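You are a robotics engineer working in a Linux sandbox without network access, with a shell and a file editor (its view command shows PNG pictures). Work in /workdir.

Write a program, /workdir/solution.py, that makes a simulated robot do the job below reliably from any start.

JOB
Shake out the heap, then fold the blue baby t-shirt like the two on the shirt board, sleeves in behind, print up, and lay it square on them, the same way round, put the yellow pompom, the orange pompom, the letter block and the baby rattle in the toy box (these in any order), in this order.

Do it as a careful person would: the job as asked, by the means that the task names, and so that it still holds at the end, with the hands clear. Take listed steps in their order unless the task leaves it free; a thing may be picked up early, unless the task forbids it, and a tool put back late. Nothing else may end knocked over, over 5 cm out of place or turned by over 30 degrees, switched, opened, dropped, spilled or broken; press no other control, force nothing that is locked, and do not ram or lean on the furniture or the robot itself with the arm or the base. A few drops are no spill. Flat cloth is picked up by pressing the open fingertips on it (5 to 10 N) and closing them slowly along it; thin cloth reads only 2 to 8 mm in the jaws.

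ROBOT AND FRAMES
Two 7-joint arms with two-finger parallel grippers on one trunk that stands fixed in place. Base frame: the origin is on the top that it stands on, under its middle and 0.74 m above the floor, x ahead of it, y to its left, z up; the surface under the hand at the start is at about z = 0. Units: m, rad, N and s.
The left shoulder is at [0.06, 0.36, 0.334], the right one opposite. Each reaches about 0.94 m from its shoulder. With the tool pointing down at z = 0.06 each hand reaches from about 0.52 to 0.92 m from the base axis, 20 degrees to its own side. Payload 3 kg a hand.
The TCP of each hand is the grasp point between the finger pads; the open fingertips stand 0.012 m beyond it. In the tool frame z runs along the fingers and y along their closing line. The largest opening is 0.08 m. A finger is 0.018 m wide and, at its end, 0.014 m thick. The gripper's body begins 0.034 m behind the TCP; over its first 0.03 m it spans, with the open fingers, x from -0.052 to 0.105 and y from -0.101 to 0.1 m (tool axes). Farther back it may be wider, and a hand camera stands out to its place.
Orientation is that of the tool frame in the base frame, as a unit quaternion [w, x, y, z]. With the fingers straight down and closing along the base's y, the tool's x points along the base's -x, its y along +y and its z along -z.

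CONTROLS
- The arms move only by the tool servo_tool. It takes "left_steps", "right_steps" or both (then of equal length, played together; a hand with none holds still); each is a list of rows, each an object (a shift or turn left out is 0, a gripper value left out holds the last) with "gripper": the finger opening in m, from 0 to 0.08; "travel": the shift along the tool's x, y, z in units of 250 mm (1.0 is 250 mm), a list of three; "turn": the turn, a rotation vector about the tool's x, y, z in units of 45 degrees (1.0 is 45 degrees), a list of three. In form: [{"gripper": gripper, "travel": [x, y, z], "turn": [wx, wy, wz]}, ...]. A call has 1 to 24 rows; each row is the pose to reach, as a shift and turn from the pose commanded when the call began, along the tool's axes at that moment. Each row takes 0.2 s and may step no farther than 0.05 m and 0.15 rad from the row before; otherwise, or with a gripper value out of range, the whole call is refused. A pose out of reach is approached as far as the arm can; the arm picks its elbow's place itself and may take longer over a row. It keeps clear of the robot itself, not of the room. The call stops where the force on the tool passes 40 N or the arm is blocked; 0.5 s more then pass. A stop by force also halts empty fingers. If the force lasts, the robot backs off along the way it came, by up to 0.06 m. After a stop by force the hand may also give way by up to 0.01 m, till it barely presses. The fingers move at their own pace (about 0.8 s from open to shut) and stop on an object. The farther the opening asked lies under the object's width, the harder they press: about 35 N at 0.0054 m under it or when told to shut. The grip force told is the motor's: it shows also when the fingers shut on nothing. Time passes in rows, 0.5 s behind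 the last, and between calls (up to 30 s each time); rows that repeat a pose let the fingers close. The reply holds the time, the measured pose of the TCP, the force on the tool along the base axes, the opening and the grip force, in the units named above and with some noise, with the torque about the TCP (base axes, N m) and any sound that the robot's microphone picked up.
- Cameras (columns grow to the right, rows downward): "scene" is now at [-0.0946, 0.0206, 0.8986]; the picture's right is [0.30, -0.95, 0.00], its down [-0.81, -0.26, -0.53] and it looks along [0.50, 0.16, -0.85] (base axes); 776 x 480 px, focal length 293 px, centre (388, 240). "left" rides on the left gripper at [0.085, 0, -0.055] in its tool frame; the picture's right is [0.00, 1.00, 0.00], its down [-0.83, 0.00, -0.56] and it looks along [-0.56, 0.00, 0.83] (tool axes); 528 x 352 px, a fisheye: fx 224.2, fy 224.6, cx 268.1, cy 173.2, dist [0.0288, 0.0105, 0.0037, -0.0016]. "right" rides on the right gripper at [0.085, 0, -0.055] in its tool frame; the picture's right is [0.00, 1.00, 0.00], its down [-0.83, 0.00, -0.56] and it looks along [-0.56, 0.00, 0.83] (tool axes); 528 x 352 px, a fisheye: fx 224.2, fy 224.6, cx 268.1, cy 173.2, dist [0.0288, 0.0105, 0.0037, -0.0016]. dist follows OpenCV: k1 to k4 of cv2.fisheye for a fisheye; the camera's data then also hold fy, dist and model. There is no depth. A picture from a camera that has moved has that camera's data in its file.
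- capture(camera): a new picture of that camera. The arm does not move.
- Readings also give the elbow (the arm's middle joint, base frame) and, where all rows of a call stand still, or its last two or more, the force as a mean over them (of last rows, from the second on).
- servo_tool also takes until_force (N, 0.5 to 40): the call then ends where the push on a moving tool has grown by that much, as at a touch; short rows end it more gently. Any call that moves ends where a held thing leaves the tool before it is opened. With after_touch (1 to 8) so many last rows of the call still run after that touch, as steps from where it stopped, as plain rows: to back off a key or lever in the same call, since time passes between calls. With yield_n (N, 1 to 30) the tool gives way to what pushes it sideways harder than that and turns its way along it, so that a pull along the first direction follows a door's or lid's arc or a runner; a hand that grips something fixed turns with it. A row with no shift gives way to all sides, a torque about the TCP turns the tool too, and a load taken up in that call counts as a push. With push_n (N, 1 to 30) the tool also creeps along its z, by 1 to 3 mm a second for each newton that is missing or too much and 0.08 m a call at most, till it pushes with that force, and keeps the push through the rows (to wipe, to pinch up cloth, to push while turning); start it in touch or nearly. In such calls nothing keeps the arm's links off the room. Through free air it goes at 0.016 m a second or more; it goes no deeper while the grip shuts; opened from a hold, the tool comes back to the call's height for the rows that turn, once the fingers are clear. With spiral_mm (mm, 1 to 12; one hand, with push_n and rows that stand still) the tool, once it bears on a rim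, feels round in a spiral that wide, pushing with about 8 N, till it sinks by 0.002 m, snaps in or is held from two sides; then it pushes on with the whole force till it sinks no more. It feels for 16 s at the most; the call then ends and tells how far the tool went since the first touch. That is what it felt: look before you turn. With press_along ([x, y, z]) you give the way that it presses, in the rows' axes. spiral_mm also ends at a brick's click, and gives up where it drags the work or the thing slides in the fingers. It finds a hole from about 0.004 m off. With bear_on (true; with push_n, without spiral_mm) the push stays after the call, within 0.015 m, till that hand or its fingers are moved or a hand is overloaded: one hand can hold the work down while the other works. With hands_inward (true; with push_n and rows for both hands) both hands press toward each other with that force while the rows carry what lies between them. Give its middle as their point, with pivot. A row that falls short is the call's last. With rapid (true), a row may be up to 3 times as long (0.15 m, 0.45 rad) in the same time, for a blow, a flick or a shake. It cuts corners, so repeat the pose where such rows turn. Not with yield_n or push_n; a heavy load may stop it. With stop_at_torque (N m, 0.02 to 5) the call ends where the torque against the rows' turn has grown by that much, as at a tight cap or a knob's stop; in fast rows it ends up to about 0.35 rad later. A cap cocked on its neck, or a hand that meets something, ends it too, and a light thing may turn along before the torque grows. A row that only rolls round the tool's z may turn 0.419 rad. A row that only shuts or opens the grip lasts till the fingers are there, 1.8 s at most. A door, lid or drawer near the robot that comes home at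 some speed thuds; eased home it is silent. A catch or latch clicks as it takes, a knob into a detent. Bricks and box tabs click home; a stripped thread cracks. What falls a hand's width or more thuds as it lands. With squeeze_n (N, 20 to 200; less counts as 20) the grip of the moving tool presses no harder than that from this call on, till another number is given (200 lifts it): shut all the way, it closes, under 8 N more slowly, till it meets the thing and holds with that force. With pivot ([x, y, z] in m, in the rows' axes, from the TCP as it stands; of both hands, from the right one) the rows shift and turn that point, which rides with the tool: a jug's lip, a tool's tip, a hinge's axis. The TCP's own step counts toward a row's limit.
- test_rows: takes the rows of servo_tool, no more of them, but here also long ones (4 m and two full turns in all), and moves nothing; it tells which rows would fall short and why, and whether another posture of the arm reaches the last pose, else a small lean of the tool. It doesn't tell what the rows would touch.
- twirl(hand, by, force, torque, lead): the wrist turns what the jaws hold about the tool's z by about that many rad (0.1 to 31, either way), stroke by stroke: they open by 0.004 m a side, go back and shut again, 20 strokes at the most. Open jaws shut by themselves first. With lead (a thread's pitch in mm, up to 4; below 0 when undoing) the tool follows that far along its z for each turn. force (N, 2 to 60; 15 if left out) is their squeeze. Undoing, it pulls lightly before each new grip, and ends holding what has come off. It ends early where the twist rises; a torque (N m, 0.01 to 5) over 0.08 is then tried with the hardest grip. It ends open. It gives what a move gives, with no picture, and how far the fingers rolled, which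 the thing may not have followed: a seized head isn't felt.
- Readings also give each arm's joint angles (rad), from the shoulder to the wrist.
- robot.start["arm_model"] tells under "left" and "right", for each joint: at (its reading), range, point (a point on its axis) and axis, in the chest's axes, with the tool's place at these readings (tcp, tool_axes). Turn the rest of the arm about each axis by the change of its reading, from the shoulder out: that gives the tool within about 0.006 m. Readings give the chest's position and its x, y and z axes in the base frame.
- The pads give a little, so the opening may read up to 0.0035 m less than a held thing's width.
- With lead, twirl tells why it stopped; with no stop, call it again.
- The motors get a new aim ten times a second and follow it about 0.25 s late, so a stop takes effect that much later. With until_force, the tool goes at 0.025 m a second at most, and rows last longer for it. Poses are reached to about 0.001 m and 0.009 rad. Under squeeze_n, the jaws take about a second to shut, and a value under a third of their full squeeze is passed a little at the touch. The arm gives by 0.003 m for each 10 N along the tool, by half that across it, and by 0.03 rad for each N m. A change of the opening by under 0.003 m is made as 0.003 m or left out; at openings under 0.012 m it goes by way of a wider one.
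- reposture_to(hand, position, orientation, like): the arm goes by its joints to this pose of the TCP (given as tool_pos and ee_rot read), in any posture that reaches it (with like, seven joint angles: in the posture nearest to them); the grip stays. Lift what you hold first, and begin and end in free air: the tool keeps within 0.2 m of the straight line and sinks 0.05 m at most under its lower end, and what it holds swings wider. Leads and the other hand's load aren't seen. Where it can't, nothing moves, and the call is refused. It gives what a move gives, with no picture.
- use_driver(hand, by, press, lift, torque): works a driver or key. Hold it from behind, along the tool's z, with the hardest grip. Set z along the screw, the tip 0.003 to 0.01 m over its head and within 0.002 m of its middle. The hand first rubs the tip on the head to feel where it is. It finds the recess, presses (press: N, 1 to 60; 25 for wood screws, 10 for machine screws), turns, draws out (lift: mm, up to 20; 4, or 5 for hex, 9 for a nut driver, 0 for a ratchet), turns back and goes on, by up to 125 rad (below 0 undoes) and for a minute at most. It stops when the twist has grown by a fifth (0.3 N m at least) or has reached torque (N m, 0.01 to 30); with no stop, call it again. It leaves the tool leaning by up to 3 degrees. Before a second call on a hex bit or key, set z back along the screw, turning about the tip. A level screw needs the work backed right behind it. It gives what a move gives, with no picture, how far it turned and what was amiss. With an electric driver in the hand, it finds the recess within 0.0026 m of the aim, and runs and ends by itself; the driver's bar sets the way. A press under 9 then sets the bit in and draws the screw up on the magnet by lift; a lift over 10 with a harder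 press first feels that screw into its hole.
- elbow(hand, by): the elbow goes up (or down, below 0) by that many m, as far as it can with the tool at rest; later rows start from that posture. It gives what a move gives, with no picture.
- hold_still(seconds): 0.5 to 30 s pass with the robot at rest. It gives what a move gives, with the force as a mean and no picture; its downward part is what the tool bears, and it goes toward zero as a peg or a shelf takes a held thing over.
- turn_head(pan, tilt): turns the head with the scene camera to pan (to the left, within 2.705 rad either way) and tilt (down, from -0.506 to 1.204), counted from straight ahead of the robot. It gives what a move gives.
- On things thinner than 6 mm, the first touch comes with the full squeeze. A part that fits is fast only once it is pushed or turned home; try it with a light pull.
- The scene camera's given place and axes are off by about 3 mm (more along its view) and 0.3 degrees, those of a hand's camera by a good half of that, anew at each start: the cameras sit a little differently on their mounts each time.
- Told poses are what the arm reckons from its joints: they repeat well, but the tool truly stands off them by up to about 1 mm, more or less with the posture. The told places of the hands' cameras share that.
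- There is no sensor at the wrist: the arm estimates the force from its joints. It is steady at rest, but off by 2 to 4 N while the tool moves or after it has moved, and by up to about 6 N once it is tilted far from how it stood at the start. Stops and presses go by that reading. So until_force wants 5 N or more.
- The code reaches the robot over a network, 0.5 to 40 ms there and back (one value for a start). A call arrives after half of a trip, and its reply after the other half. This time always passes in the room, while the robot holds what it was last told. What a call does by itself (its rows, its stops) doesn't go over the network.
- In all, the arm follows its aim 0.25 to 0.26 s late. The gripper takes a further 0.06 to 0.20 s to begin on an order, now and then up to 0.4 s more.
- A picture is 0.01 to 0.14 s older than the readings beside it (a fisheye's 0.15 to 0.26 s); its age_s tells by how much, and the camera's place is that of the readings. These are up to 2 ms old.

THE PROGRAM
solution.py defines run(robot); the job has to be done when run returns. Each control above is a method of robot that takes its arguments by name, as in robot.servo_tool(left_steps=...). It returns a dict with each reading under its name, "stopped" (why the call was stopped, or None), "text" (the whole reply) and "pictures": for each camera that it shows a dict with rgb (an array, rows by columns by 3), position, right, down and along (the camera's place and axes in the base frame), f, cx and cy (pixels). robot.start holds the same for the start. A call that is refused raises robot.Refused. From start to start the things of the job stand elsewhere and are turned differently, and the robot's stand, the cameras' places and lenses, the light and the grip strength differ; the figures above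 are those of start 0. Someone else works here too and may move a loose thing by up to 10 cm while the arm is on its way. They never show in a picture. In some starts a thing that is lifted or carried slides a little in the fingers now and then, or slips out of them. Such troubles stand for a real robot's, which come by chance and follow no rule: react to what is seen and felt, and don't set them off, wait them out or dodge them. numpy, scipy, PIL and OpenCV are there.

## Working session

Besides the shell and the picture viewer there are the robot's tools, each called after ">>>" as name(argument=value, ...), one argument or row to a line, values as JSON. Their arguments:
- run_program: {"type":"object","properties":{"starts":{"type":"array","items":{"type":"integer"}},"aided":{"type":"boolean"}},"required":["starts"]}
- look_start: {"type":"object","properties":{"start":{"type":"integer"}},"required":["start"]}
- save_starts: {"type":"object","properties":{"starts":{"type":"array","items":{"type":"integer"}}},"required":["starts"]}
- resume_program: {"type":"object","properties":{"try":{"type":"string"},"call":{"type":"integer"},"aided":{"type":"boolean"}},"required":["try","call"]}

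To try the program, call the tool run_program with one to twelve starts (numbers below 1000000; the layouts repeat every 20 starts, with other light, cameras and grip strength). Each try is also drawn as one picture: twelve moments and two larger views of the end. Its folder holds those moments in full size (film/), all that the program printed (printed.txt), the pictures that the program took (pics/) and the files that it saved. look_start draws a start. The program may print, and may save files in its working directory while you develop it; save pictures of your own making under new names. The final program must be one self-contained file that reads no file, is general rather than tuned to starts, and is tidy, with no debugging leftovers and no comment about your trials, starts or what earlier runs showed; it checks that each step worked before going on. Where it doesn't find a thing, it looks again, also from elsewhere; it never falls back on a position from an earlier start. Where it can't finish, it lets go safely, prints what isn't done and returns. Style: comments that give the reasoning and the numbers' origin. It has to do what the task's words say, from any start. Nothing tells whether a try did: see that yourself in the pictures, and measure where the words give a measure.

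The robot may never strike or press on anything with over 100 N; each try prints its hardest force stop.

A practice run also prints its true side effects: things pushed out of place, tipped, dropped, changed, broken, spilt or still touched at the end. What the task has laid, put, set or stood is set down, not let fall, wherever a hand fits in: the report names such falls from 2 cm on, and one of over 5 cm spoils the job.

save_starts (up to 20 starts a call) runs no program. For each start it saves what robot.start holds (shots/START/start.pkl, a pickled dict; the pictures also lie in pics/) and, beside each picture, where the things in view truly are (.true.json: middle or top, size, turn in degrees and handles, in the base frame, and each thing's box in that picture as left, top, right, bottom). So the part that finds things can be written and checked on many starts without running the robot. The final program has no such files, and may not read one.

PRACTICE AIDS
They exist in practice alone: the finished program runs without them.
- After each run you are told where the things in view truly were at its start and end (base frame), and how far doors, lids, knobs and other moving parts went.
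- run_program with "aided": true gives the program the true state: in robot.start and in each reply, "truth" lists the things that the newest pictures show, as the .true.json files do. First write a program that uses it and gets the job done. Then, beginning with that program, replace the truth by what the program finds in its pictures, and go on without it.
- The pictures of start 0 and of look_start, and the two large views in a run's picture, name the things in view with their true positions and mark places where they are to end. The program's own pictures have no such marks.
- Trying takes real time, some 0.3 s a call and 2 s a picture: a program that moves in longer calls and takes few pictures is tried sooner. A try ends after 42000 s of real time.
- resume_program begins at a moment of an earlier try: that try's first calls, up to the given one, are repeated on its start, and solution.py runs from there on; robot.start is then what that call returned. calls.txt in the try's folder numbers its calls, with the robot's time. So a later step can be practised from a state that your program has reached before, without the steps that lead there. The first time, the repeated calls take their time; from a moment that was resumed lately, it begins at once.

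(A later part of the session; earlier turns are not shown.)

>>> run_program(
  starts=[0,3,9,12,13,8],
  aided=true,
)

```text
start 0: the program ran to its end; ended at 384 s after 260 calls; force stops 0; side effects: none; picture: runs/010_start0/film.png
truly, at the start (base frame, m): blue baby t-shirt middle [0.462, -0.074, 0.03], its own corners (two of the hem, then the upper outer ends) [[0.477, -0.103, 0.001], [0.414, -0.128, 0.002], [0.385, -0.109, 0.001], [0.524, -0.022, 0.001]], the middle of its top edge [0.426, -0.087, 0.034], 22% lying open; pompom middle [0.229, 0.216, 0.028], turned 178.0 degrees; toy box top [0.472, 0.168, 0.01], turned -92.0 degrees; pompom middle [0.245, 0.13, 0.028], turned -92.0 degrees; letter block middle [0.339, 0.235, 0.024], turned -84.0 degrees; baby rattle middle [0.335, 0.131, 0.021], turned -98.0 degrees; light switch rocker middle [0.786, 0.4, 0.453], turned to 7.0 degrees (shut -7.0, open 7.0); toy box middle [0.472, 0.168, 0.031], turned -92.0 degrees; toy board middle [0.382, 0.171, 0.003], turned -92.0 degrees; sewing tub middle [0.678, 0.201, 0.035], turned -90.0 degrees
truly, at the end (base frame, m): blue baby t-shirt middle [0.457, -0.167, 0.013], its own corners (two of the hem, then the upper outer ends) [[0.491, -0.174, 0.002], [0.313, -0.196, 0.002], [0.278, -0.151, 0.014], [0.66, -0.169, 0.019]], the middle of its top edge [0.457, -0.176, 0.037], 36% lying open; pompom middle [0.515, 0.193, 0.032], turned -104.0 degrees; toy box top [0.472, 0.169, 0.01], turned -92.0 degrees; pompom middle [0.429, 0.193, 0.032], turned -23.0 degrees; letter block middle [0.466, 0.223, 0.028], turned 177.0 degrees; baby rattle middle [0.473, 0.127, 0.025], turned -2.0 degrees; light switch rocker middle [0.786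, 0.4, 0.453], turned to 7.0 degrees (shut -7.0, open 7.0); toy box middle [0.472, 0.169, 0.031], turned -92.0 degrees; toy board middle [0.382, 0.171, 0.003], turned -92.0 degrees
truly, parts that move: light switch rocker turns from -7 (shut) to 7 (open) degrees: 7 at the start, 7 to 7 on the way, 7 at the end

start 3: the program ran to its end; ended at 317 s after 200 calls; force stops 0; side effects: none; picture: runs/010_start3/film.png
truly, at the start (base frame, m): blue baby t-shirt middle [0.446, -0.085, 0.03], its own corners (two of the hem, then the upper outer ends) [[0.431, -0.057, 0.001], [0.494, -0.032, 0.002], [0.523, -0.051, 0.001], [0.384, -0.138, 0.002]], the middle of its top edge [0.482, -0.073, 0.034], 22% lying open; pompom middle [0.243, 0.236, 0.028], turned -91.0 degrees; toy box top [0.467, 0.184, 0.01], turned -91.0 degrees; pompom middle [0.242, 0.141, 0.028], turned -91.0 degrees; letter block middle [0.333, 0.248, 0.024], turned -83.0 degrees; baby rattle middle [0.332, 0.144, 0.021], turned -97.0 degrees; toy box middle [0.467, 0.184, 0.031], turned -91.0 degrees; sewing tub middle [0.677, 0.201, 0.035], turned -90.0 degrees; toy board middle [0.377, 0.185, 0.003], turned -91.0 degrees; light switch rocker middle [0.785, 0.4, 0.453], turned to 7.0 degrees (shut -7.0, open 7.0)
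truly, at the end (base frame, m): blue baby t-shirt middle [0.438, -0.203, 0.006], its own corners (two of the hem, then the upper outer ends) [[0.316, -0.377, 0.007], [0.558, -0.375, 0.008], [0.585, -0.145, 0.001], [0.311, -0.145, 0.001]], the middle of its top edge [0.44, -0.046, 0.002], 89% lying open; pompom middle [0.461, 0.195, 0.032], turned -111.0 degrees; toy box top [0.468, 0.185, 0.01], turned -91.0 degrees; pompom middle [0.422, 0.217, 0.032], turned -21.0 degrees; letter block middle [0.463, 0.242, 0.028], turned -90.0 degrees; baby rattle middle [0.471, 0.147, 0.025], turned 0.0 degrees; toy box middle [0.468, 0.185, 0.031], turned -91.0 degrees; light switch rocker middle [0.785, 0.4, 0.453], turned to 7.0 degrees (shut -7.0, open 7.0); toy board middle [0.377, 0.185, 0.003], turned -91.0 degrees
truly, parts that move: light switch rocker turns from -7 (shut) to 7 (open) degrees: 7 at the start, 7 to 7 on the way, 7 at the end

start 9: the program ran to its end; ended at 407 s after 259 calls; force stops 0; side effects: none; picture: runs/010_start9/film.png
truly, at the start (base frame, m): blue baby t-shirt middle [0.446, -0.085, 0.03], its own corners (two of the hem, then the upper outer ends) [[0.431, -0.057, 0.001], [0.494, -0.032, 0.002], [0.523, -0.051, 0.001], [0.384, -0.138, 0.002]], the middle of its top edge [0.482, -0.073, 0.034], 22% lying open; pompom middle [0.254, 0.205, 0.028], turned -90.0 degrees; toy box top [0.479, 0.155, 0.01], turned -90.0 degrees; pompom middle [0.268, 0.119, 0.028], turned -70.0 degrees; letter block middle [0.334, 0.231, 0.024], turned 39.0 degrees; baby rattle middle [0.344, 0.113, 0.021], turned -96.0 degrees; light switch rocker middle [0.785, 0.4, 0.453], turned to 7.0 degrees (shut -7.0, open 7.0);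 toy box middle [0.479, 0.155, 0.031], turned -90.0 degrees; toy board middle [0.389, 0.155, 0.003], turned -90.0 degrees; sewing tub middle [0.679, 0.18, 0.035], turned -90.0 degrees
truly, at the end (base frame, m): blue baby t-shirt middle [0.439, -0.212, 0.009], its own corners (two of the hem, then the upper outer ends) [[0.449, -0.19, 0.006], [0.635, -0.272, 0.003], [0.525, -0.043, 0.009], [0.245, -0.255, 0.01]], the middle of its top edge [0.327, -0.132, 0.002], 66% lying open; pompom middle [0.469, 0.162, 0.032], turned -110.0 degrees; toy box top [0.477, 0.156, 0.01], turned -89.0 degrees; pompom middle [0.428, 0.182, 0.032], turned -4.0 degrees; letter block middle [0.468, 0.209, 0.028], turned 0.0 degrees; baby rattle middle [0.475, 0.118, 0.025], turned 1.0 degrees; light switch rocker middle [0.785, 0.4, 0.453], turned to 7.0 degrees (shut -7.0, open 7.0); toy box middle [0.477, 0.156, 0.031], turned -89.0 degrees; toy board middle [0.389, 0.155, 0.003], turned -90.0 degrees
truly, parts that move: light switch rocker turns from -7 (shut) to 7 (open) degrees: 7 at the start, 7 to 7 on the way, 7 at the end

start 12: the program ran to its end; ended at 193 s after 127 calls; force stops 0; side effects: none; picture: runs/010_start12/film.png
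truly, at the start (base frame, m): blue baby t-shirt middle [0.442, 0.017, 0.034], its own corners (two of the hem, then the upper outer ends) [[0.403, 0.064, 0.002], [0.418, 0.035, 0.002], [0.391, -0.062, 0.006], [0.532, 0.055, 0.001]], the middle of its top edge [0.485, -0.063, 0.007], 23% lying open; pompom middle [0.252, 0.319, 0.028], turned -90.0 degrees; toy box top [0.478, 0.271, 0.01], turned -90.0 degrees; pompom middle [0.234, 0.244, 0.028], turned -90.0 degrees; letter block middle [0.342, 0.332, 0.024], turned -82.0 degrees; baby rattle middle [0.343, 0.228, 0.021], turned -96.0 degrees; light switch rocker middle [0.785, 0.5, 0.453], turned to 7.0 degrees (shut -7.0, open 7.0); toy box middle [0.478, 0.271, 0.031], turned -90.0 degrees; toy board middle [0.388, 0.27, 0.003], turned -90.0 degrees; sewing tub middle [0.679, 0.28, 0.035], turned -90.0 degrees
truly, at the end (base frame, m): blue baby t-shirt middle [0.456, -0.077, 0.02], its own corners (two of the hem, then the upper outer ends) [[0.467, -0.092, 0.057], [0.35, -0.033, 0.009], [0.305, -0.118, 0.003], [0.621, -0.09, 0.002]], the middle of its top edge [0.491, -0.065, 0.001], 27% lying open; pompom middle [0.478, 0.272, 0.032], turned -108.0 degrees; toy box top [0.478, 0.272, 0.01], turned -90.0 degrees; pompom middle [0.429, 0.29, 0.032], turned -12.0 degrees; letter block middle [0.47, 0.328, 0.028], turned -93.0 degrees; baby rattle middle [0.474, 0.227, 0.025], turned 0.0 degrees; light switch rocker middle [0.785, 0.5, 0.453], turned to 7.0 degrees (shut -7.0, open 7.0); toy box middle [0.478, 0.272, 0.031], turned -90.0 degrees; toy board middle [0.388, 0.27, 0.003], turned -90.0 degrees
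truly, parts that move: light switch rocker turns from -7 (shut) to 7 (open) degrees: 7 at the start, 7 to 7 on the way, 7 at the end

start 13: the program ran to its end; ended at 331 s after 201 calls; force stops 0; side effects: none; picture: runs/010_start13/film.png
truly, at the start (base frame, m): blue baby t-shirt middle [0.462, 0.026, 0.03], its own corners (two of the hem, then the upper outer ends) [[0.477, -0.003, 0.001], [0.414, -0.028, 0.002], [0.385, -0.009, 0.001], [0.524, 0.078, 0.001]], the middle of its top edge [0.426, 0.013, 0.034], 22% lying open; pompom middle [0.255, 0.307, 0.028], turned 132.0 degrees; toy box top [0.465, 0.247, 0.01], turned -92.0 degrees; pompom middle [0.239, 0.211, 0.028], turned -92.0 degrees; letter block middle [0.332, 0.314, 0.024], turned -84.0 degrees; baby rattle middle [0.329, 0.21, 0.021], turned -98.0 degrees; sewing tub middle [0.674, 0.234, 0.035], turned -89.0 degrees; toy box middle [0.465, 0.247, 0.031], turned -92.0 degrees; light switch rocker middle [0.786, 0.5, 0.453], turned to 7.0 degrees (shut -7.0, open 7.0); toy board middle [0.375, 0.251, 0.003], turned -92.0 degrees
truly, at the end (base frame, m): blue baby t-shirt middle [0.469, -0.14, 0.011], its own corners (two of the hem, then the upper outer ends) [[0.601, -0.016, 0.002], [0.633, -0.195, 0.009], [0.38, -0.129, 0.01], [0.411, -0.054, 0.001]], the middle of its top edge [0.424, -0.241, 0.004], 58% lying open; pompom middle [0.514, 0.272, 0.032], turned -167.0 degrees; toy box top [0.466, 0.248, 0.01], turned -92.0 degrees; pompom middle [0.424, 0.276, 0.032], turned -25.0 degrees; letter block middle [0.459, 0.307, 0.028], turned 178.0 degrees; baby rattle middle [0.464, 0.206, 0.025], turned -2.0 degrees; light switch rocker middle [0.786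, 0.5, 0.453], turned to 7.0 degrees (shut -7.0, open 7.0); toy box middle [0.466, 0.248, 0.031], turned -92.0 degrees; toy board middle [0.375, 0.251, 0.003], turned -92.0 degrees
truly, parts that move: light switch rocker turns from -7 (shut) to 7 (open) degrees: 7 at the start, 7 to 7 on the way, 7 at the end

start 8: the program ran to its end; ended at 290 s after 211 calls; force stops 0; side effects: none; picture: runs/010_start8/film.png
truly, at the start (base frame, m): blue baby t-shirt middle [0.446, 0.015, 0.03], its own corners (two of the hem, then the upper outer ends) [[0.431, 0.043, 0.001], [0.494, 0.068, 0.002], [0.523, 0.049, 0.001], [0.384, -0.038, 0.001]], the middle of its top edge [0.482, 0.027, 0.034], 22% lying open; pompom middle [0.237, 0.314, 0.028], turned 110.0 degrees; toy box top [0.471, 0.235, 0.01], turned -93.0 degrees; pompom middle [0.244, 0.201, 0.028], turned -93.0 degrees; letter block middle [0.339, 0.304, 0.024], turned -85.0 degrees; baby rattle middle [0.334, 0.2, 0.021], turned -99.0 degrees; toy box middle [0.471, 0.235, 0.031], turned -93.0 degrees; toy board middle [0.381, 0.239, 0.003], turned -93.0 degrees; sewing tub middle [0.68, 0.274, 0.035], turned -89.0 degrees; light switch rocker middle [0.785, 0.5, 0.453], turned to 7.0 degrees (shut -7.0, open 7.0)
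truly, at the end (base frame, m): blue baby t-shirt middle [0.45, -0.048, 0.014], its own corners (two of the hem, then the upper outer ends) [[0.67, -0.041, 0.005], [0.48, -0.055, 0.001], [0.315, -0.082, 0.001], [0.477, -0.016, 0.001]], the middle of its top edge [0.325, -0.069, 0.036], 35% lying open; pompom middle [0.515, 0.257, 0.032], turned 157.0 degrees; toy box top [0.471, 0.235, 0.01], turned -93.0 degrees; pompom middle [0.428, 0.257, 0.032], turned -29.0 degrees; letter block middle [0.463, 0.289, 0.028], turned 178.0 degrees; baby rattle middle [0.471, 0.194, 0.025], turned -2.0 degrees; light switch rocker middle [0.785, 0.5, 0.453], turned to 7.0 degrees (shut -7.0, open 7.0); toy box middle [0.471, 0.235, 0.031], turned -93.0 degrees; toy board middle [0.381, 0.239, 0.003], turned -93.0 degrees
truly, parts that move: light switch rocker turns from -7 (shut) to 7 (open) degrees: 7 at the start, 7 to 7 on the way, 7 at the end
```

```bash
cd /workdir; for s in 0 3 9 12 13 8; do echo "=== $s"; grep -v '^   ' runs/010_start$s/log.txt | cut -c1-220 | grep -v '^  \|^Trace' ; tail -1 runs/010_start$s/log.txt | cut -c1-60; grep '#' runs/010_start$s/log.txt | grep 't=' | tail -1 | cut -c1-40; done
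```

```text
=== 0
box [0.472 0.165] 0.0 pile [ 0.445 -0.542] 0.028281982884217793 lane -0.16533537558696734
open_out: area 0.0209 shown 0.15 flat False up False holds [] cost 0.122 at [ 0.566 -0.141] 112.0
SETBACK the left hand did not get where it was sent: None
open_out: area 0.0741 shown 0.51 flat False up True holds [1] cost 0.075 at [ 0.431 -0.221] 271.0
SETBACK the left hand did not get where it was sent: None
open_out: area 0.0744 shown 0.45 flat False up True holds [] cost 0.084 at [ 0.426 -0.232] 271.0
SETBACK the left hand did not get where it was sent: None
open_out: area 0.0796 shown 0.54 flat False up True holds [] cost 0.085 at [ 0.409 -0.221] 262.0
SETBACK no edge of the shirt can be reached
GIVEUP the shirt could not be laid out flat
STAGE sides
FAILED Traceback (most recent call last):
<run_path>.Setback: the edge of the shirt is no longer where it was seen

STAGE toys
done {'yellow pompom': array([0.044, 0.032]), 'orange pompom': array([-0.043,  0.029]), 'baby rattle': array([ 0.003, -0.037]), 'letter block': array([-0.008,  0.056])}
done {'yellow pompom': array([0.044, 0.032]), 'orange pompom
   #257 [3732s t=383.8] 14 l:[0.443,0.49
=== 3
box [0.465 0.174] 0.0 pile [ 0.477 -0.54 ] 0.18077503557172436 lane -0.15554432440609495
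HEM FIRST
open_out: area 0.0209 shown 0.14 flat False up False holds [] cost 0.065 at [ 0.374 -0.159] 259.0
open_out: area 0.0365 shown 0.28 flat False up False holds [] cost 0.152 at [ 0.43  -0.351] 230.0
SETBACK the left hand did not get where it was sent: None
open_out: area 0.0591 shown 0.5 flat False up False holds [1] cost 0.071 at [ 0.424 -0.269] 140.0
SETBACK the left hand did not get where it was sent: None
open_out: area 0.0655 shown 0.51 flat False up False holds [0] cost 0.079 at [ 0.431 -0.229] 271.0
lay_out flip False from [ 0.431 -0.229] 271.0 to [ 0.44  -0.216] 90.0 cost 0.002 grips [[0.022, 0.112], [0.022, -0.112]] spread 0
GIVEUP the shirt could not be laid out flat
STAGE sides
FAILED            ~~~~~~~~~~~~^^^^^^^
<run_path>.Setback: the right hand did not get where it was sent: None

STAGE toys
done {'yellow pompom': array([-0.007,  0.019]), 'orange pompom': array([-0.046,  0.039]), 'baby rattle': array([ 0.004, -0.034]), 'letter block': array([-0.   ,  0.075])}
done {'yellow pompom': array([-0.007,  0.019]), 'orange pomp
   #199 [3139s t=317.4] 14 l:[0.44,0.515
=== 9
box [0.474 0.151] 0.03490658503988659 pile [ 0.441 -0.562] 0.5319953074559884 lane -0.16895438033344476
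HEM FIRST
open_out: area 0.021 shown 0.14 flat False up False holds [] cost 0.124 at [ 0.343 -0.11 ] 171.0
SETBACK the left hand did not get where it was sent: None
open_out: area 0.0655 shown 0.46 flat False up True holds [1] cost 0.086 at [ 0.422 -0.254] 131.0
SETBACK the left hand did not get where it was sent: None
open_out: area 0.0644 shown 0.45 flat False up True holds [] cost 0.083 at [ 0.407 -0.251] 123.0
SETBACK the left hand did not get where it was sent: None
open_out: area 0.061 shown 0.49 flat False up True holds [1] cost 0.098 at [ 0.382 -0.262] 124.0
SETBACK the left hand did not get where it was sent: None
GIVEUP the shirt could not be laid out flat
STAGE sides
FAILED             ~~~~~~~~~~~~^^^^^^^
<run_path>.Setback: the left hand did not get where it was sent: None

put_down the left hand did not get where it was sent: None
STAGE toys
SETBACK the right hand did not get where it was sent: None
done {'yellow pompom': array([-0.008,  0.015]), 'orange pompom': array([-0.048,  0.033]), 'baby rattle': array([-0.004, -0.034]), 'letter block': array([-0.006,  0.07 ])}
done {'yellow pompom': array([-0.008,  0.015]), 'orange pomp
   #258 [3936s t=407.4] 14 l:[0.448,0.47
=== 12
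box [0.482 0.273] 0.0 pile [ 0.426 -0.459] 0.2075608912677711 lane -0.14733070973294932
open_out: area 0.0206 shown 0.14 flat False up False holds [] cost 0.151 at [0.368 0.074] 177.0
open_out: area 0.0766 shown 0.5 flat False up True holds [1] cost 0.066 at [ 0.44  -0.216] 276.0
lay_out flip True from [ 0.44  -0.216] 276.0 to [ 0.425 -0.118] 90.0 cost 0.002 grips [[0.022, -0.112], [0.022, 0.112]] spread 0
SETBACK the left hand did not get where it was sent: None
FAILED ^
<run_path>.Setback: the right hand did not get where it was sent: None

STAGE toys
done {'yellow pompom': array([0.   , 0.008]), 'orange pompom': array([-0.048,  0.023]), 'baby rattle': array([-0.002, -0.037]), 'letter block': array([-0.008,  0.067])}
done {'yellow pompom': array([0.   , 0.008]), 'orange pompom
   #126 [1600s t=193.0] 14 l:[0.446,0.59
=== 13
box [0.467 0.245] 0.0 pile [ 0.466 -0.391] -0.4159425199283362 lane -0.08458807482378883
HEM FIRST
open_out: area 0.0214 shown 0.16 flat False up False holds [] cost 0.144 at [ 0.568 -0.034] 113.0
open_out: area 0.0572 shown 0.49 flat False up False holds [0] cost 0.062 at [ 0.481 -0.152] 265.0
open_out: area 0.0452 shown 0.23 flat False up False holds [] cost 0.101 at [ 0.477 -0.2  ] 124.0
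open_out: area 0.0454 shown 0.28 flat False up False holds [] cost 0.071 at [ 0.403 -0.23 ] 225.0
GIVEUP the shirt could not be laid out flat
STAGE sides
FAILED             ~~~~~~~~~~~~^^^^^^^
<run_path>.Setback: the left hand did not get where it was sent: None

STAGE toys
done {'yellow pompom': array([0.049, 0.032]), 'orange pompom': array([-0.042,  0.032]), 'baby rattle': array([ 0.001, -0.039]), 'letter block': array([-0.007,  0.066])}
done {'yellow pompom': array([0.049, 0.032]), 'orange pompom
   #200 [3529s t=330.7] 14 l:[0.436,0.57
=== 8
box [0.469 0.244] -0.03490658503988659 pile [ 0.445 -0.314] 0.5329298425308089 lane -0.04581638949438985
open_out: area 0.0206 shown 0.13 flat False up False holds [] cost 0.129 at [0.344 0.004] 170.0
open_out: area 0.0532 shown 0.36 flat False up True holds [] cost 0.09 at [ 0.407 -0.161] 143.0
open_out: area 0.0551 shown 0.45 flat False up True holds [0] cost 0.104 at [ 0.417 -0.149] 46.0
lay_out flip True from [ 0.417 -0.149] 46.0 to [ 0.32  -0.055] 270.0 cost 0.057 grips [[0.288, 0.105], [0.288, -0.105]] spread 0
open_out: area 0.0805 shown 0.48 flat False up False holds [] cost 0.066 at [ 0.325 -0.047] 268.0
SETBACK no edge of the shirt can be reached
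GIVEUP the shirt could not be laid out flat
STAGE sides
FAILED Traceback (most recent call last):
<run_path>.Setback: the edge of the shirt is no longer where it was seen

STAGE toys
done {'yellow pompom': array([0.045, 0.031]), 'orange pompom': array([-0.044,  0.027]), 'baby rattle': array([ 0.002, -0.038]), 'letter block': array([-0.008,  0.056])}
done {'yellow pompom': array([0.045, 0.031]), 'orange pompom
   #208 [2743s t=289.5] 14 l:[0.438,0.56
```

```bash
cd /workdir; sed -n '1,/STAGE sides/p' runs/010_start0/log.txt | grep -v truth | cut -c1-200 | head -120
```

```text
   #1 [3s t=1.3] turn_head pan tilt l:[0.47,0.414,0.315] Fz0 w80.2 g0 r:[0.529,-0.052,0.345] Fz-0 w80.2 g0 
   #2 [10s t=4.7] 14 l:[0.38,0.36,0.299] Fz0 w39.9 g0 r:[0.419,-0.52,0.3] Fz0 w39.9 g0 
   #3 pic scene
box [0.472 0.165] 0.0 pile [ 0.445 -0.542] 0.028281982884217793 lane -0.16533537558696734
   #4 [14s t=5.7] 1 l:[0.38,0.36,0.3] Fz0 w39.9 g0 r:[0.42,-0.52,0.301] Fz-0 w39.9 g0 
   #5 pic scene
open_out: area 0.0209 shown 0.15 flat False up False holds [] cost 0.122 at [ 0.566 -0.141] 112.0
   #6 [23s t=9.0] 13 l:[0.449,-0.079,0.278] Fz2 w39.9 g0 
   #7 pic left
   #9 [30s t=11.2] 8 l:[0.39,-0.109,0.141] Fz1 w39.9 g0 
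   #10 pic left
   #11 [41s t=12.4] 3 l:[0.39,-0.108,0.04] Fz1 w39.9 g0 
   #12 [95s t=14.2] 4 until_force l:[0.39,-0.108,0.019] Fz2 w39.9 g0 stopped in row 4 (left hand): the force on the tool changed by as much as was asked; the commanded pose now li
   #13 [163s t=16.7] 7 push_n l:[0.41,-0.104,0.018] Fz8 w4.2 g35 
   #14 [185s t=17.4] 1 l:[0.41,-0.104,0.018] Fz8 w4.2 g35 
   #15 [257s t=20.6] 13 l:[0.53,-0.166,0.467] Fz-2 w4.2 g35 
   #16 [284s t=22.0] 7 rapid l:[0.529,-0.165,0.497] Fz1 w4.2 g35 
   #17 [360s t=26.0] 16 l:[0.21,-0.166,0.04] Fz0 w4.2 g35 
   #18 [374s t=26.9] 1 l:[0.21,-0.166,0.04] Fz0 w30.0 g0 
   #19 [382s t=28.0] 3 l:[0.21,-0.165,0.131] Fz0 w30.0 g0 
   #20 [391s t=31.5] 15 l:[0.38,0.36,0.3] Fz0 w40.3 g0 r:[0.42,-0.52,0.3] Fz-0 w39.9 g0 
   #21 pic scene
   #23 [401s t=34.9] 13 r:[0.534,-0.158,0.14] Fz0 w39.9 g0 
   #24 pic right
   #25 [410s t=36.0] 3 r:[0.516,-0.164,0.04] Fz1 w39.9 g0 
   #26 [439s t=37.8] 4 until_force r:[0.517,-0.163,0.02] Fz3 w39.9 g0 stopped in row 4 (right hand): the force on the tool changed by as much as was asked; the commanded pose now l
   #27 [487s t=39.7] 7 push_n r:[0.498,-0.168,0.019] Fz6 w6.8 g5 
   #28 [507s t=40.4] 1 r:[0.498,-0.168,0.02] Fz6 w6.8 g4 
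   #29 [582s t=44.4] 17 r:[0.249,-0.167,0.498] Fz0 w3.8 g35 
   #30 [614s t=46.3] 7 rapid r:[0.249,-0.167,0.498] Fz-1 w3.8 g35 
   #31 [685s t=50.2] 17 r:[0.65,-0.168,0.049] Fz1 w3.8 g35 
   #32 pic scene
   #34 [754s t=53.8] 15 l:[0.291,-0.16,0.139] Fz-1 w40.3 g0 
   #35 pic left
   #36 [777s t=55.0] 3 l:[0.297,-0.157,0.04] Fz1 w40.3 g0 
   #37 [810s t=56.9] 4 until_force l:[0.298,-0.157,0.015] Fz4 w40.3 g0 stopped in row 4 (left hand): the force on the tool changed by as much as was asked; the commanded pose now li
   #38 [845s t=58.9] 7 push_n l:[0.316,-0.158,0.015] Fz7 w2.7 g35 
   #39 [858s t=59.6] 1 l:[0.316,-0.158,0.015] Fz7 w2.7 g35 
   #40 [923s t=63.3] 16 l:[0.296,-0.013,0.358] Fz0 w2.7 g35 r:[0.61,-0.015,0.36] Fz-1 w3.8 g35 
   #41 [990s t=66.6] 7 until_force l:[0.227,-0.015,0.36] Fz0 w2.7 g35 
   #42 [1008s t=67.3] 1 l:[0.234,-0.016,0.36] Fz0 w2.7 g35 r:[0.61,-0.016,0.361] Fz-0 w3.8 g35 
   #43 [1040s t=68.8] 5 rapid l:[0.235,-0.016,0.36] Fz0 w2.7 g36 r:[0.61,-0.016,0.361] Fz-0 w3.8 g35 
   #44 [1092s t=71.8] 12 l:[0.235,-0.266,0.051] Fz1 w2.7 g35 r:[0.61,-0.284,0.034] Fz1 w3.8 g35 
SETBACK the left hand did not get where it was sent: None
   #45 [1108s t=72.9] 1 l:[0.234,-0.266,0.051] Fz1 w29.6 g0 r:[0.611,-0.284,0.034] Fz1 w29.6 g0 
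   #46 [1119s t=74.0] 3 l:[0.234,-0.266,0.141] Fz0 w29.6 g0 r:[0.611,-0.284,0.124] Fz-0 w29.6 g0 
   #47 [1129s t=77.9] 17 l:[0.38,0.359,0.3] Fz0 w39.5 g0 r:[0.421,-0.521,0.3] Fz1 w39.5 g0 
   #48 pic scene
open_out: area 0.0741 shown 0.51 flat False up True holds [1] cost 0.075 at [ 0.431 -0.221] 271.0
   #49 [1140s t=81.6] 15 l:[0.411,-0.183,0.279] Fz0 w39.5 g0 
   #50 pic left
   #51 test: left hand would fall short: row 2 (row 2: the arm would meet the robot's body; short by 0.052 m and 0.0 rad; another posture of the arm reaches the last pose)
   #52 test: left hand would fall short: row 2, 3, 4 (row 2: the arm is stretched; short by 0.054 m and 0.227 rad; no clear posture reaches the last pose from here)
   #53 test: left hand would fall short: row 2, 3, 4 (row 2: the arm is stretched; short by 0.056 m and 0.175 rad; no clear posture reaches the last pose from here)
   #55 [1149s t=83.7] 7 l:[0.268,-0.287,0.14] Fz1 w39.5 g0 
   #56 pic left
   #57 [1154s t=84.9] 3 l:[0.265,-0.287,0.04] Fz-0 w39.5 g0 
   #58 [1174s t=86.7] 4 until_force l:[0.264,-0.286,0.016] Fz3 w39.5 g0 stopped in row 4 (left hand): the force on the tool changed by as much as was asked; the commanded pose now li
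   #59 [1201s t=88.6] 7 push_n l:[0.271,-0.269,0.016] Fz6 w3.4 g22 
   #60 [1211s t=89.3] 1 l:[0.271,-0.269,0.016] Fz6 w3.4 g22 
   #61 [1268s t=92.8] 15 l:[0.533,-0.165,0.466] Fz1 w3.4 g22 
   #62 [1288s t=94.3] 7 rapid l:[0.532,-0.165,0.491] Fz0 w3.4 g21 
   #63 [1345s t=98.4] 16 l:[0.21,-0.166,0.04] Fz0 w3.4 g21 
   #64 [1358s t=99.5] 1 l:[0.21,-0.166,0.04] Fz0 w30.4 g0 
   #65 [1364s t=100.8] 3 l:[0.209,-0.166,0.131] Fz1 w30.4 g0 
   #66 [1371s t=104.3] 15 l:[0.381,0.359,0.3] Fz-0 w40.7 g0 r:[0.419,-0.52,0.3] Fz1 w39.5 g0 
   #67 pic scene
   #69 [1380s t=107.3] 12 r:[0.563,-0.178,0.139] Fz1 w39.5 g0 
   #70 pic right
   #71 [1384s t=108.5] 3 r:[0.567,-0.176,0.04] Fz0 w39.5 g0 
   #72 [1404s t=110.5] 4 until_force r:[0.567,-0.176,0.015] Fz1 w39.5 g0 stopped in row 4 (right hand): the force on the tool changed by as much as was asked; the commanded pose now l
   #73 [1434s t=112.3] 7 push_n r:[0.548,-0.176,0.015] Fz5 w2.7 g13 
   #74 [1445s t=113.1] 1 r:[0.548,-0.176,0.015] Fz5 w2.7 g13 
   #75 [1497s t=116.8] 16 r:[0.248,-0.166,0.498] Fz-1 w2.7 g13 
   #76 [1524s t=118.7] 7 rapid r:[0.249,-0.166,0.497] Fz-0 w2.7 g12 
   #77 [1578s t=122.6] 17 r:[0.649,-0.165,0.049] Fz0 w2.7 g12 
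   #78 pic scene
   #80 [1628s t=126.2] 15 l:[0.256,-0.137,0.141] Fz-0 w40.7 g0 
   #81 pic left
   #82 [1647s t=127.4] 3 l:[0.267,-0.135,0.04] Fz0 w40.7 g0 
   #83 [1673s t=129.3] 4 until_force l:[0.267,-0.135,0.015] Fz3 w40.7 g0 stopped in row 4 (left hand): the force on the tool changed by as much as was asked; the commanded pose now li
   #84 [1705s t=131.2] 7 push_n l:[0.286,-0.136,0.015] Fz7 w2.7 g35 
   #85 [1715s t=131.9] 1 l:[0.286,-0.136,0.015] Fz7 w2.7 g35 
   #86 [1772s t=135.7] 16 l:[0.267,-0.014,0.358] Fz0 w2.7 g35 r:[0.61,-0.015,0.36] Fz-0 w2.7 g13 
   #87 [1815s t=138.7] 7 until_force l:[0.206,-0.015,0.359] Fz1 w2.7 g35 
   #88 [1828s t=139.3] 1 l:[0.214,-0.015,0.359] Fz1 w2.7 g35 r:[0.611,-0.015,0.36] Fz0 w2.7 g12 
   #89 [1853s t=140.9] 5 rapid l:[0.214,-0.016,0.36] Fz1 w2.7 g34 r:[0.61,-0.015,0.361] Fz1 w2.7 g13 
   #90 [1901s t=143.8] 12 l:[0.214,-0.253,0.061] Fz-0 w2.7 g35 r:[0.61,-0.287,0.034] Fz1 w2.7 g12 
SETBACK the left hand did not get where it was sent: None
   #91 [1915s t=144.9] 1 l:[0.214,-0.253,0.061] Fz1 w29.6 g0 r:[0.61,-0.286,0.034] Fz1 w29.6 g0 
   #92 [1921s t=146.4] 3 l:[0.213,-0.254,0.151] Fz0 w29.6 g0 r:[0.609,-0.286,0.125] Fz1 w29.6 g0 
   #93 [1931s t=150.3] 17 l:[0.38,0.36,0.301] Fz0 w39.5 g0 r:[0.42,-0.52,0.3] Fz-0 w39.5 g0 
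   #94 pic scene
open_out: area 0.0744 shown 0.45 flat False up True holds [] cost 0.084 at [ 0.426 -0.232] 271.0
   #95 [1941s t=154.0] 15 l:[0.412,-0.194,0.277] Fz1 w39.5 g0 
   #96 pic left
   #97 test: left hand would fall short: row 2, 3, 4 (row 2: the arm is stretched; short by 0.055 m and 0.262 rad; no clear posture reaches the last pose from here)
   #98 test: left hand would fall short: row 2, 3, 4 (row 2: the arm is stretched; short by 0.054 m and 0.244 rad; no clear posture reaches the last pose from here)
   #100 [1950s t=156.4] 9 l:[0.256,-0.245,0.141] Fz0 w39.5 g0 
   #101 pic left
   #102 [1956s t=157.7] 3 l:[0.258,-0.253,0.04] Fz0 w39.5 g0 
   #103 [1977s t=159.6] 4 until_force l:[0.259,-0.254,0.017] Fz4 w39.5 g0 stopped in row 4 (left hand): the force on the tool changed by as much as was asked; the commanded pose now li
   #104 [2007s t=161.5] 7 push_n l:[0.277,-0.253,0.016] Fz7 w3.0 g25 
   #105 [2020s t=162.2] 1 l:[0.277,-0.253,0.016] Fz7 w3.0 g24 
   #106 [2073s t=165.7] 15 l:[0.532,-0.164,0.467] Fz-0 w3.0 g25 
   #107 [2091s t=167.1] 7 rapid l:[0.532,-0.165,0.496] Fz0 w3.0 g25 
   #108 [2160s t=171.1] 16 l:[0.21,-0.166,0.04] Fz1 w3.0 g25 
   #109 [2181s t=172.2] 1 l:[0.21,-0.166,0.04] Fz1 w30.0 g0 
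   #110 [2185s t=173.3] 3 l:[0.21,-0.166,0.131] Fz0 w30.0 g0 
   #111 [2196s t=176.8] 15 l:[0.382,0.359,0.298] Fz-1 w39.9 g0 r:[0.42,-0.519,0.3] Fz-1 w39.5 g0 
   #112 pic scene
   #114 [2204s t=179.8] 12 r:[0.567,-0.157,0.14] Fz1 w39.5 g0 
   #115 pic right
   #116 [2212s t=181.0] 3 r:[0.557,-0.149,0.041] Fz0 w39.5 g0 
   #117 [2250s t=182.8] 4 until_force r:[0.558,-0.149,0.019] Fz3 w39.5 g1 stopped in row 4 (right hand): the force on the tool changed by as much as was asked; the commanded pose now l
   #118 [2287s t=184.7] 7 push_n r:[0.539,-0.147,0.018] Fz6 w4.2 g5 
   #119 [2302s t=185.4] 1 r:[0.539,-0.147,0.017] Fz7 w4.2 g4 
   #120 [2362s t=189.3] 16 r:[0.249,-0.167,0.497] Fz1 w2.7 g35 
   #121 [2393s t=191.4] 7 rapid r:[0.25,-0.168,0.498] Fz0 w2.7 g35 
   #122 [2456s t=195.4] 17 r:[0.65,-0.163,0.051] Fz0 w2.7 g34 
```

```bash
cd /workdir; for s in 3 9 12 13; do echo "== $s"; grep -v truth runs/010_start$s/log.txt | grep -B3 -A1 'did not get where' | cut -c1-220; done
```

```text
== 3
   #69 [1644s t=115.8] 1 l:[0.222,-0.006,0.36] Fz-0 w2.4 g30 r:[0.61,-0.006,0.36] Fz2 w2.4 g23 
   #70 [1675s t=118.0] 5 rapid l:[0.222,-0.006,0.36] Fz0 w2.4 g29 r:[0.61,-0.006,0.36] Fz1 w2.4 g24 
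   #71 [1731s t=121.7] 12 l:[0.224,-0.257,0.051] Fz-1 w2.4 g31 r:[0.611,-0.275,0.035] Fz2 w2.4 g24 
SETBACK the left hand did not get where it was sent: None
   #72 [1745s t=122.8] 1 l:[0.223,-0.257,0.051] Fz-1 w30.4 g0 r:[0.611,-0.275,0.035] Fz2 w30.4 g0 
--
   #104 [2290s t=167.1] 1 l:[0.214,-0.007,0.36] Fz-1 w2.5 g30 r:[0.61,-0.006,0.36] Fz3 w2.5 g23 
   #105 [2313s t=168.6] 5 rapid l:[0.214,-0.006,0.361] Fz-1 w2.5 g30 r:[0.61,-0.006,0.361] Fz2 w2.5 g23 
   #106 [2358s t=171.5] 12 l:[0.214,-0.252,0.057] Fz0 w2.5 g30 r:[0.611,-0.276,0.034] Fz1 w2.5 g23 
SETBACK the left hand did not get where it was sent: None
   #107 [2373s t=172.7] 1 l:[0.213,-0.251,0.057] Fz-1 w29.5 g0 r:[0.612,-0.276,0.034] Fz1 w30.4 g0 
--
    self.rig.move(each(poses, lambda pose: astride(pose, out).raised(ground + 0.14)), rest=1)
    ~~~~~~~~~~~~~^^^^^^^^^^^^^^^^^^^^^^^^^^^^^^^^^^^^^^^^^^^^^^^^^^^^^^^^^^^^^^^^^^^^^^^^^^^^
  File "solution.py", line 477, in move
    raise Setback(f'the {hand} hand did not get where it was sent: {stopped}')
<run_path>.Setback: the right hand did not get where it was sent: None

== 9
   #42 [923s t=66.6] 1 l:[0.216,-0.02,0.36] Fz-0 w2.6 g20 r:[0.61,-0.019,0.36] Fz-1 w3.0 g23 
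   #43 [950s t=68.1] 5 rapid l:[0.216,-0.02,0.362] Fz-1 w2.6 g20 r:[0.61,-0.019,0.361] Fz-1 w3.0 g23 
   #44 [1015s t=70.8] 12 l:[0.216,-0.254,0.065] Fz0 w2.6 g20 r:[0.611,-0.259,0.061] Fz0 w3.0 g23 
SETBACK the left hand did not get where it was sent: None
   #45 [1033s t=72.0] 1 l:[0.216,-0.254,0.065] Fz1 w30.6 g0 r:[0.61,-0.259,0.061] Fz-1 w30.1 g0 
--
   #88 [1848s t=142.6] 1 l:[0.228,-0.019,0.36] Fz-1 w2.6 g22 r:[0.61,-0.019,0.36] Fz-0 w3.0 g23 
   #89 [1874s t=144.3] 5 rapid l:[0.227,-0.019,0.36] Fz1 w2.6 g23 r:[0.61,-0.019,0.36] Fz-1 w3.0 g23 
   #90 [1930s t=148.0] 12 l:[0.228,-0.26,0.06] Fz0 w2.6 g23 r:[0.611,-0.288,0.035] Fz0 w3.0 g23 
SETBACK the left hand did not get where it was sent: None
   #91 [1945s t=149.1] 1 l:[0.228,-0.26,0.06] Fz0 w30.6 g0 r:[0.612,-0.288,0.035] Fz1 w30.1 g0 
--
   #132 [2693s t=219.2] 1 l:[0.226,-0.019,0.36] Fz-1 w2.6 g23 r:[0.61,-0.019,0.361] Fz-1 w3.0 g24 
   #133 [2716s t=220.7] 5 rapid l:[0.226,-0.019,0.36] Fz-2 w2.6 g23 r:[0.61,-0.019,0.361] Fz-2 w3.0 g23 
   #134 [2765s t=223.7] 12 l:[0.225,-0.256,0.06] Fz-0 w2.6 g23 r:[0.608,-0.289,0.033] Fz-1 w3.0 g23 
SETBACK the left hand did not get where it was sent: None
   #135 [2783s t=225.0] 1 l:[0.225,-0.258,0.06] Fz0 w29.4 g0 r:[0.609,-0.288,0.034] Fz-1 w30.1 g0 
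--
   #177 [3576s t=296.4] 1 l:[0.226,-0.019,0.361] Fz-0 w2.6 g22 r:[0.611,-0.019,0.36] Fz-1 w3.2 g23 
   #178 [3597s t=298.1] 5 rapid l:[0.226,-0.019,0.361] Fz-0 w2.6 g23 r:[0.61,-0.019,0.361] Fz-1 w3.2 g23 
   #179 [3634s t=300.8] 12 l:[0.225,-0.258,0.063] Fz-1 w2.6 g22 r:[0.61,-0.26,0.06] Fz-1 w3.2 g23 
SETBACK the left hand did not get where it was sent: None
   #180 [3646s t=301.7] 1 l:[0.225,-0.258,0.064] Fz-0 w30.6 g0 r:[0.61,-0.26,0.06] Fz-1 w30.2 g0 
--
    self.rig.move(each(poses, lambda pose: astride(pose, out).raised(ground + 0.14)), rest=1)
    ~~~~~~~~~~~~~^^^^^^^^^^^^^^^^^^^^^^^^^^^^^^^^^^^^^^^^^^^^^^^^^^^^^^^^^^^^^^^^^^^^^^^^^^^^
  File "solution.py", line 477, in move
    raise Setback(f'the {hand} hand did not get where it was sent: {stopped}')
<run_path>.Setback: the left hand did not get where it was sent: None

   #188 [3691s t=315.6] 1 l:[0.259,-0.302,0.165] Fz-0 w40.5 g0 r:[0.497,-0.442,0.162] Fz0 w40.2 g0 
   #189 [3694s t=316.7] 18 l:[0.262,-0.257,0.206] Fz-0 w40.5 g0 r:[0.491,-0.455,0.212] Fz-1 w40.2 g0 
put_down the left hand did not get where it was sent: None
STAGE toys
   #190 [3696s t=317.4] 21 l:[0.262,-0.257,0.206] Fz-1 w40.5 g0 r:[0.486,-0.432,0.217] Fz-0 w40.2 g0 
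SETBACK the right hand did not get where it was sent: None
   #191 [3698s t=318.5] 1 r:[0.486,-0.432,0.217] Fz-0 w65.3 g0 
== 12
   #55 [1173s t=94.7] 7 push_n l:[0.315,-0.086,0.016] Fz9 w2.8 g38 r:[0.538,-0.06,0.016] Fz8 w2.6 g36 
   #56 [1182s t=95.5] 1 l:[0.315,-0.086,0.016] Fz8 w2.8 g37 r:[0.538,-0.06,0.016] Fz7 w2.6 g37 
   #57 [1223s t=98.2] 16 l:[0.315,-0.088,0.395] Fz-2 w2.8 g37 r:[0.537,-0.063,0.417] Fz0 w2.6 g37 
SETBACK the left hand did not get where it was sent: None
   #58 [1257s t=100.7] 14 l:[0.315,-0.088,0.409] Fz0 w2.8 g37 r:[0.536,-0.062,0.433] Fz-1 w2.6 g36 
--
                                           pose.but(at=pose.at + shift, z=0.06)]))
                                           ^^^^^^^^^^^^^^^^^^^^^^^^^^^^^^^^^^^^^^^
  File "solution.py", line 477, in move
    raise Setback(f'the {hand} hand did not get where it was sent: {stopped}')
<run_path>.Setback: the right hand did not get where it was sent: None

== 13
    self.rig.move(each(poses, lambda pose: astride(pose, out).raised(ground + 0.14)), rest=1)
    ~~~~~~~~~~~~~^^^^^^^^^^^^^^^^^^^^^^^^^^^^^^^^^^^^^^^^^^^^^^^^^^^^^^^^^^^^^^^^^^^^^^^^^^^^
  File "solution.py", line 477, in move
    raise Setback(f'the {hand} hand did not get where it was sent: {stopped}')
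<run_path>.Setback: the left hand did not get where it was sent: None
```

```bash
cd /workdir; sed -n '44p' runs/010_start0/calls.txt | cut -c1-1500; echo; sed -n '55,60p' runs/010_start12/calls.txt | cut -c1-600; ls runs/010_start12 runs/010_start12/pics runs/010_start12/film; grep -v truth runs/010_start12/log.txt | sed -n '44,70p' | cut -c1-250
```

```text
44 71.8 s servo_tool

55 94.7 s servo_tool
56 95.5 s servo_tool
57 98.2 s servo_tool
58 100.7 s servo_tool
59 101.8 s servo_tool
60 107.2 s servo_tool
runs/010_start12:
calls.txt
film
film.png
log.txt
pics
printed.txt
solution.py

runs/010_start12/film:
00_0s.png
01_12s.png
02_31s.png
03_38s.png
04_51s.png
05_69s.png
06_84s.png
07_101s.png
08_123s.png
09_140s.png
10_167s.png
11_193s.png

runs/010_start12/pics:
000_left.json
000_left.png
000_right.json
000_right.png
000_scene.json
000_scene.png
003_scene.json
003_scene.png
005_scene.json
005_scene.png
007_left.json
007_left.png
010_left.json
010_left.png
025_scene.json
025_scene.png
028_right.json
028_right.png
039_scene.json
039_scene.png
042_left.json
042_left.png
059_scene.json
059_scene.png
064_left.json
064_left.png
065_right.json
065_right.png
078_right.json
078_right.png
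079_left.json
079_left.png
083_right.json
083_right.png
091_left.json
091_left.png
097_right.json
097_right.png
098_left.json
098_left.png
101_right.json
101_right.png
109_left.json
109_left.png
115_right.json
115_right.png
116_left.json
116_left.png
119_right.json
119_right.png
127_left.json
127_left.png
133_right.json
133_right.png
134_left.json
134_left.png
135_left.json
135_left.png
138_right.json
138_right.png
146_left.json
146_left.png
152_right.json
152_right.png
   #45 [1065s t=73.9] 1 l:[0.214,-0.253,0.047] Fz0 w29.8 g0 r:[0.611,-0.267,0.035] Fz-0 w30.5 g0 
   #46 [1070s t=75.1] 3 l:[0.213,-0.252,0.138] Fz0 w29.8 g0 r:[0.611,-0.267,0.125] Fz1 w30.5 g0 
   #47 [1079s t=79.0] 17 l:[0.378,0.36,0.302] Fz-1 w39.7 g0 r:[0.421,-0.521,0.299] Fz-0 w40.6 g0 
   #48 pic scene
open_out: area 0.0766 shown 0.5 flat False up True holds [1] cost 0.066 at [ 0.44  -0.216] 276.0
lay_out flip True from [ 0.44  -0.216] 276.0 to [ 0.425 -0.118] 90.0 cost 0.002 grips [[0.022, -0.112], [0.022, 0.112]] spread 0
   #50 [1113s t=89.6] 24 l:[0.286,-0.063,0.137] Fz1 w39.7 g0 r:[0.559,-0.034,0.139] Fz0 w40.6 g0 
   #51 pic left
   #52 pic right
   #53 [1120s t=90.9] 3 l:[0.307,-0.067,0.039] Fz0 w39.7 g0 r:[0.54,-0.04,0.04] Fz1 w40.6 g0 
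   #54 [1142s t=92.8] 4 until_force l:[0.311,-0.067,0.016] Fz-0 w39.7 g0 r:[0.536,-0.041,0.016] Fz3 w40.6 g0 stopped in row 4 (left hand): the force on the tool changed by as much as was asked; the commanded pose now li
   #55 [1173s t=94.7] 7 push_n l:[0.315,-0.086,0.016] Fz9 w2.8 g38 r:[0.538,-0.06,0.016] Fz8 w2.6 g36 
   #56 [1182s t=95.5] 1 l:[0.315,-0.086,0.016] Fz8 w2.8 g37 r:[0.538,-0.06,0.016] Fz7 w2.6 g37 
   #57 [1223s t=98.2] 16 l:[0.315,-0.088,0.395] Fz-2 w2.8 g37 r:[0.537,-0.063,0.417] Fz0 w2.6 g37 
SETBACK the left hand did not get where it was sent: None
   #58 [1257s t=100.7] 14 l:[0.315,-0.088,0.409] Fz0 w2.8 g37 r:[0.536,-0.062,0.433] Fz-1 w2.6 g36 
FAILED ^
  File "solution.py", line 772, in put_down
    self.rig.move(each(held, lambda pose: [pose.but(z=0.45), pose.but(at=pose.at + shift, z=0.45),
    ~~~~~~~~~~~~~^^^^^^^^^^^^^^^^^^^^^^^^^^^^^^^^^^^^^^^^^^^^^^^^^^^^^^^^^^^^^^^^^^^^^^^^^^^^^^^^^
                                           pose.but(at=pose.at + shift, z=0.06)]))
                                           ^^^^^^^^^^^^^^^^^^^^^^^^^^^^^^^^^^^^^^^
  File "solution.py", line 477, in move
    raise Setback(f'the {hand} hand did not get where it was sent: {stopped}')
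<run_path>.Setback: the right hand did not get where it was sent: None

   #59 [1274s t=101.8] 1 l:[0.315,-0.088,0.409] Fz0 w39.7 g0 r:[0.536,-0.062,0.433] Fz-1 w39.6 g0 
```

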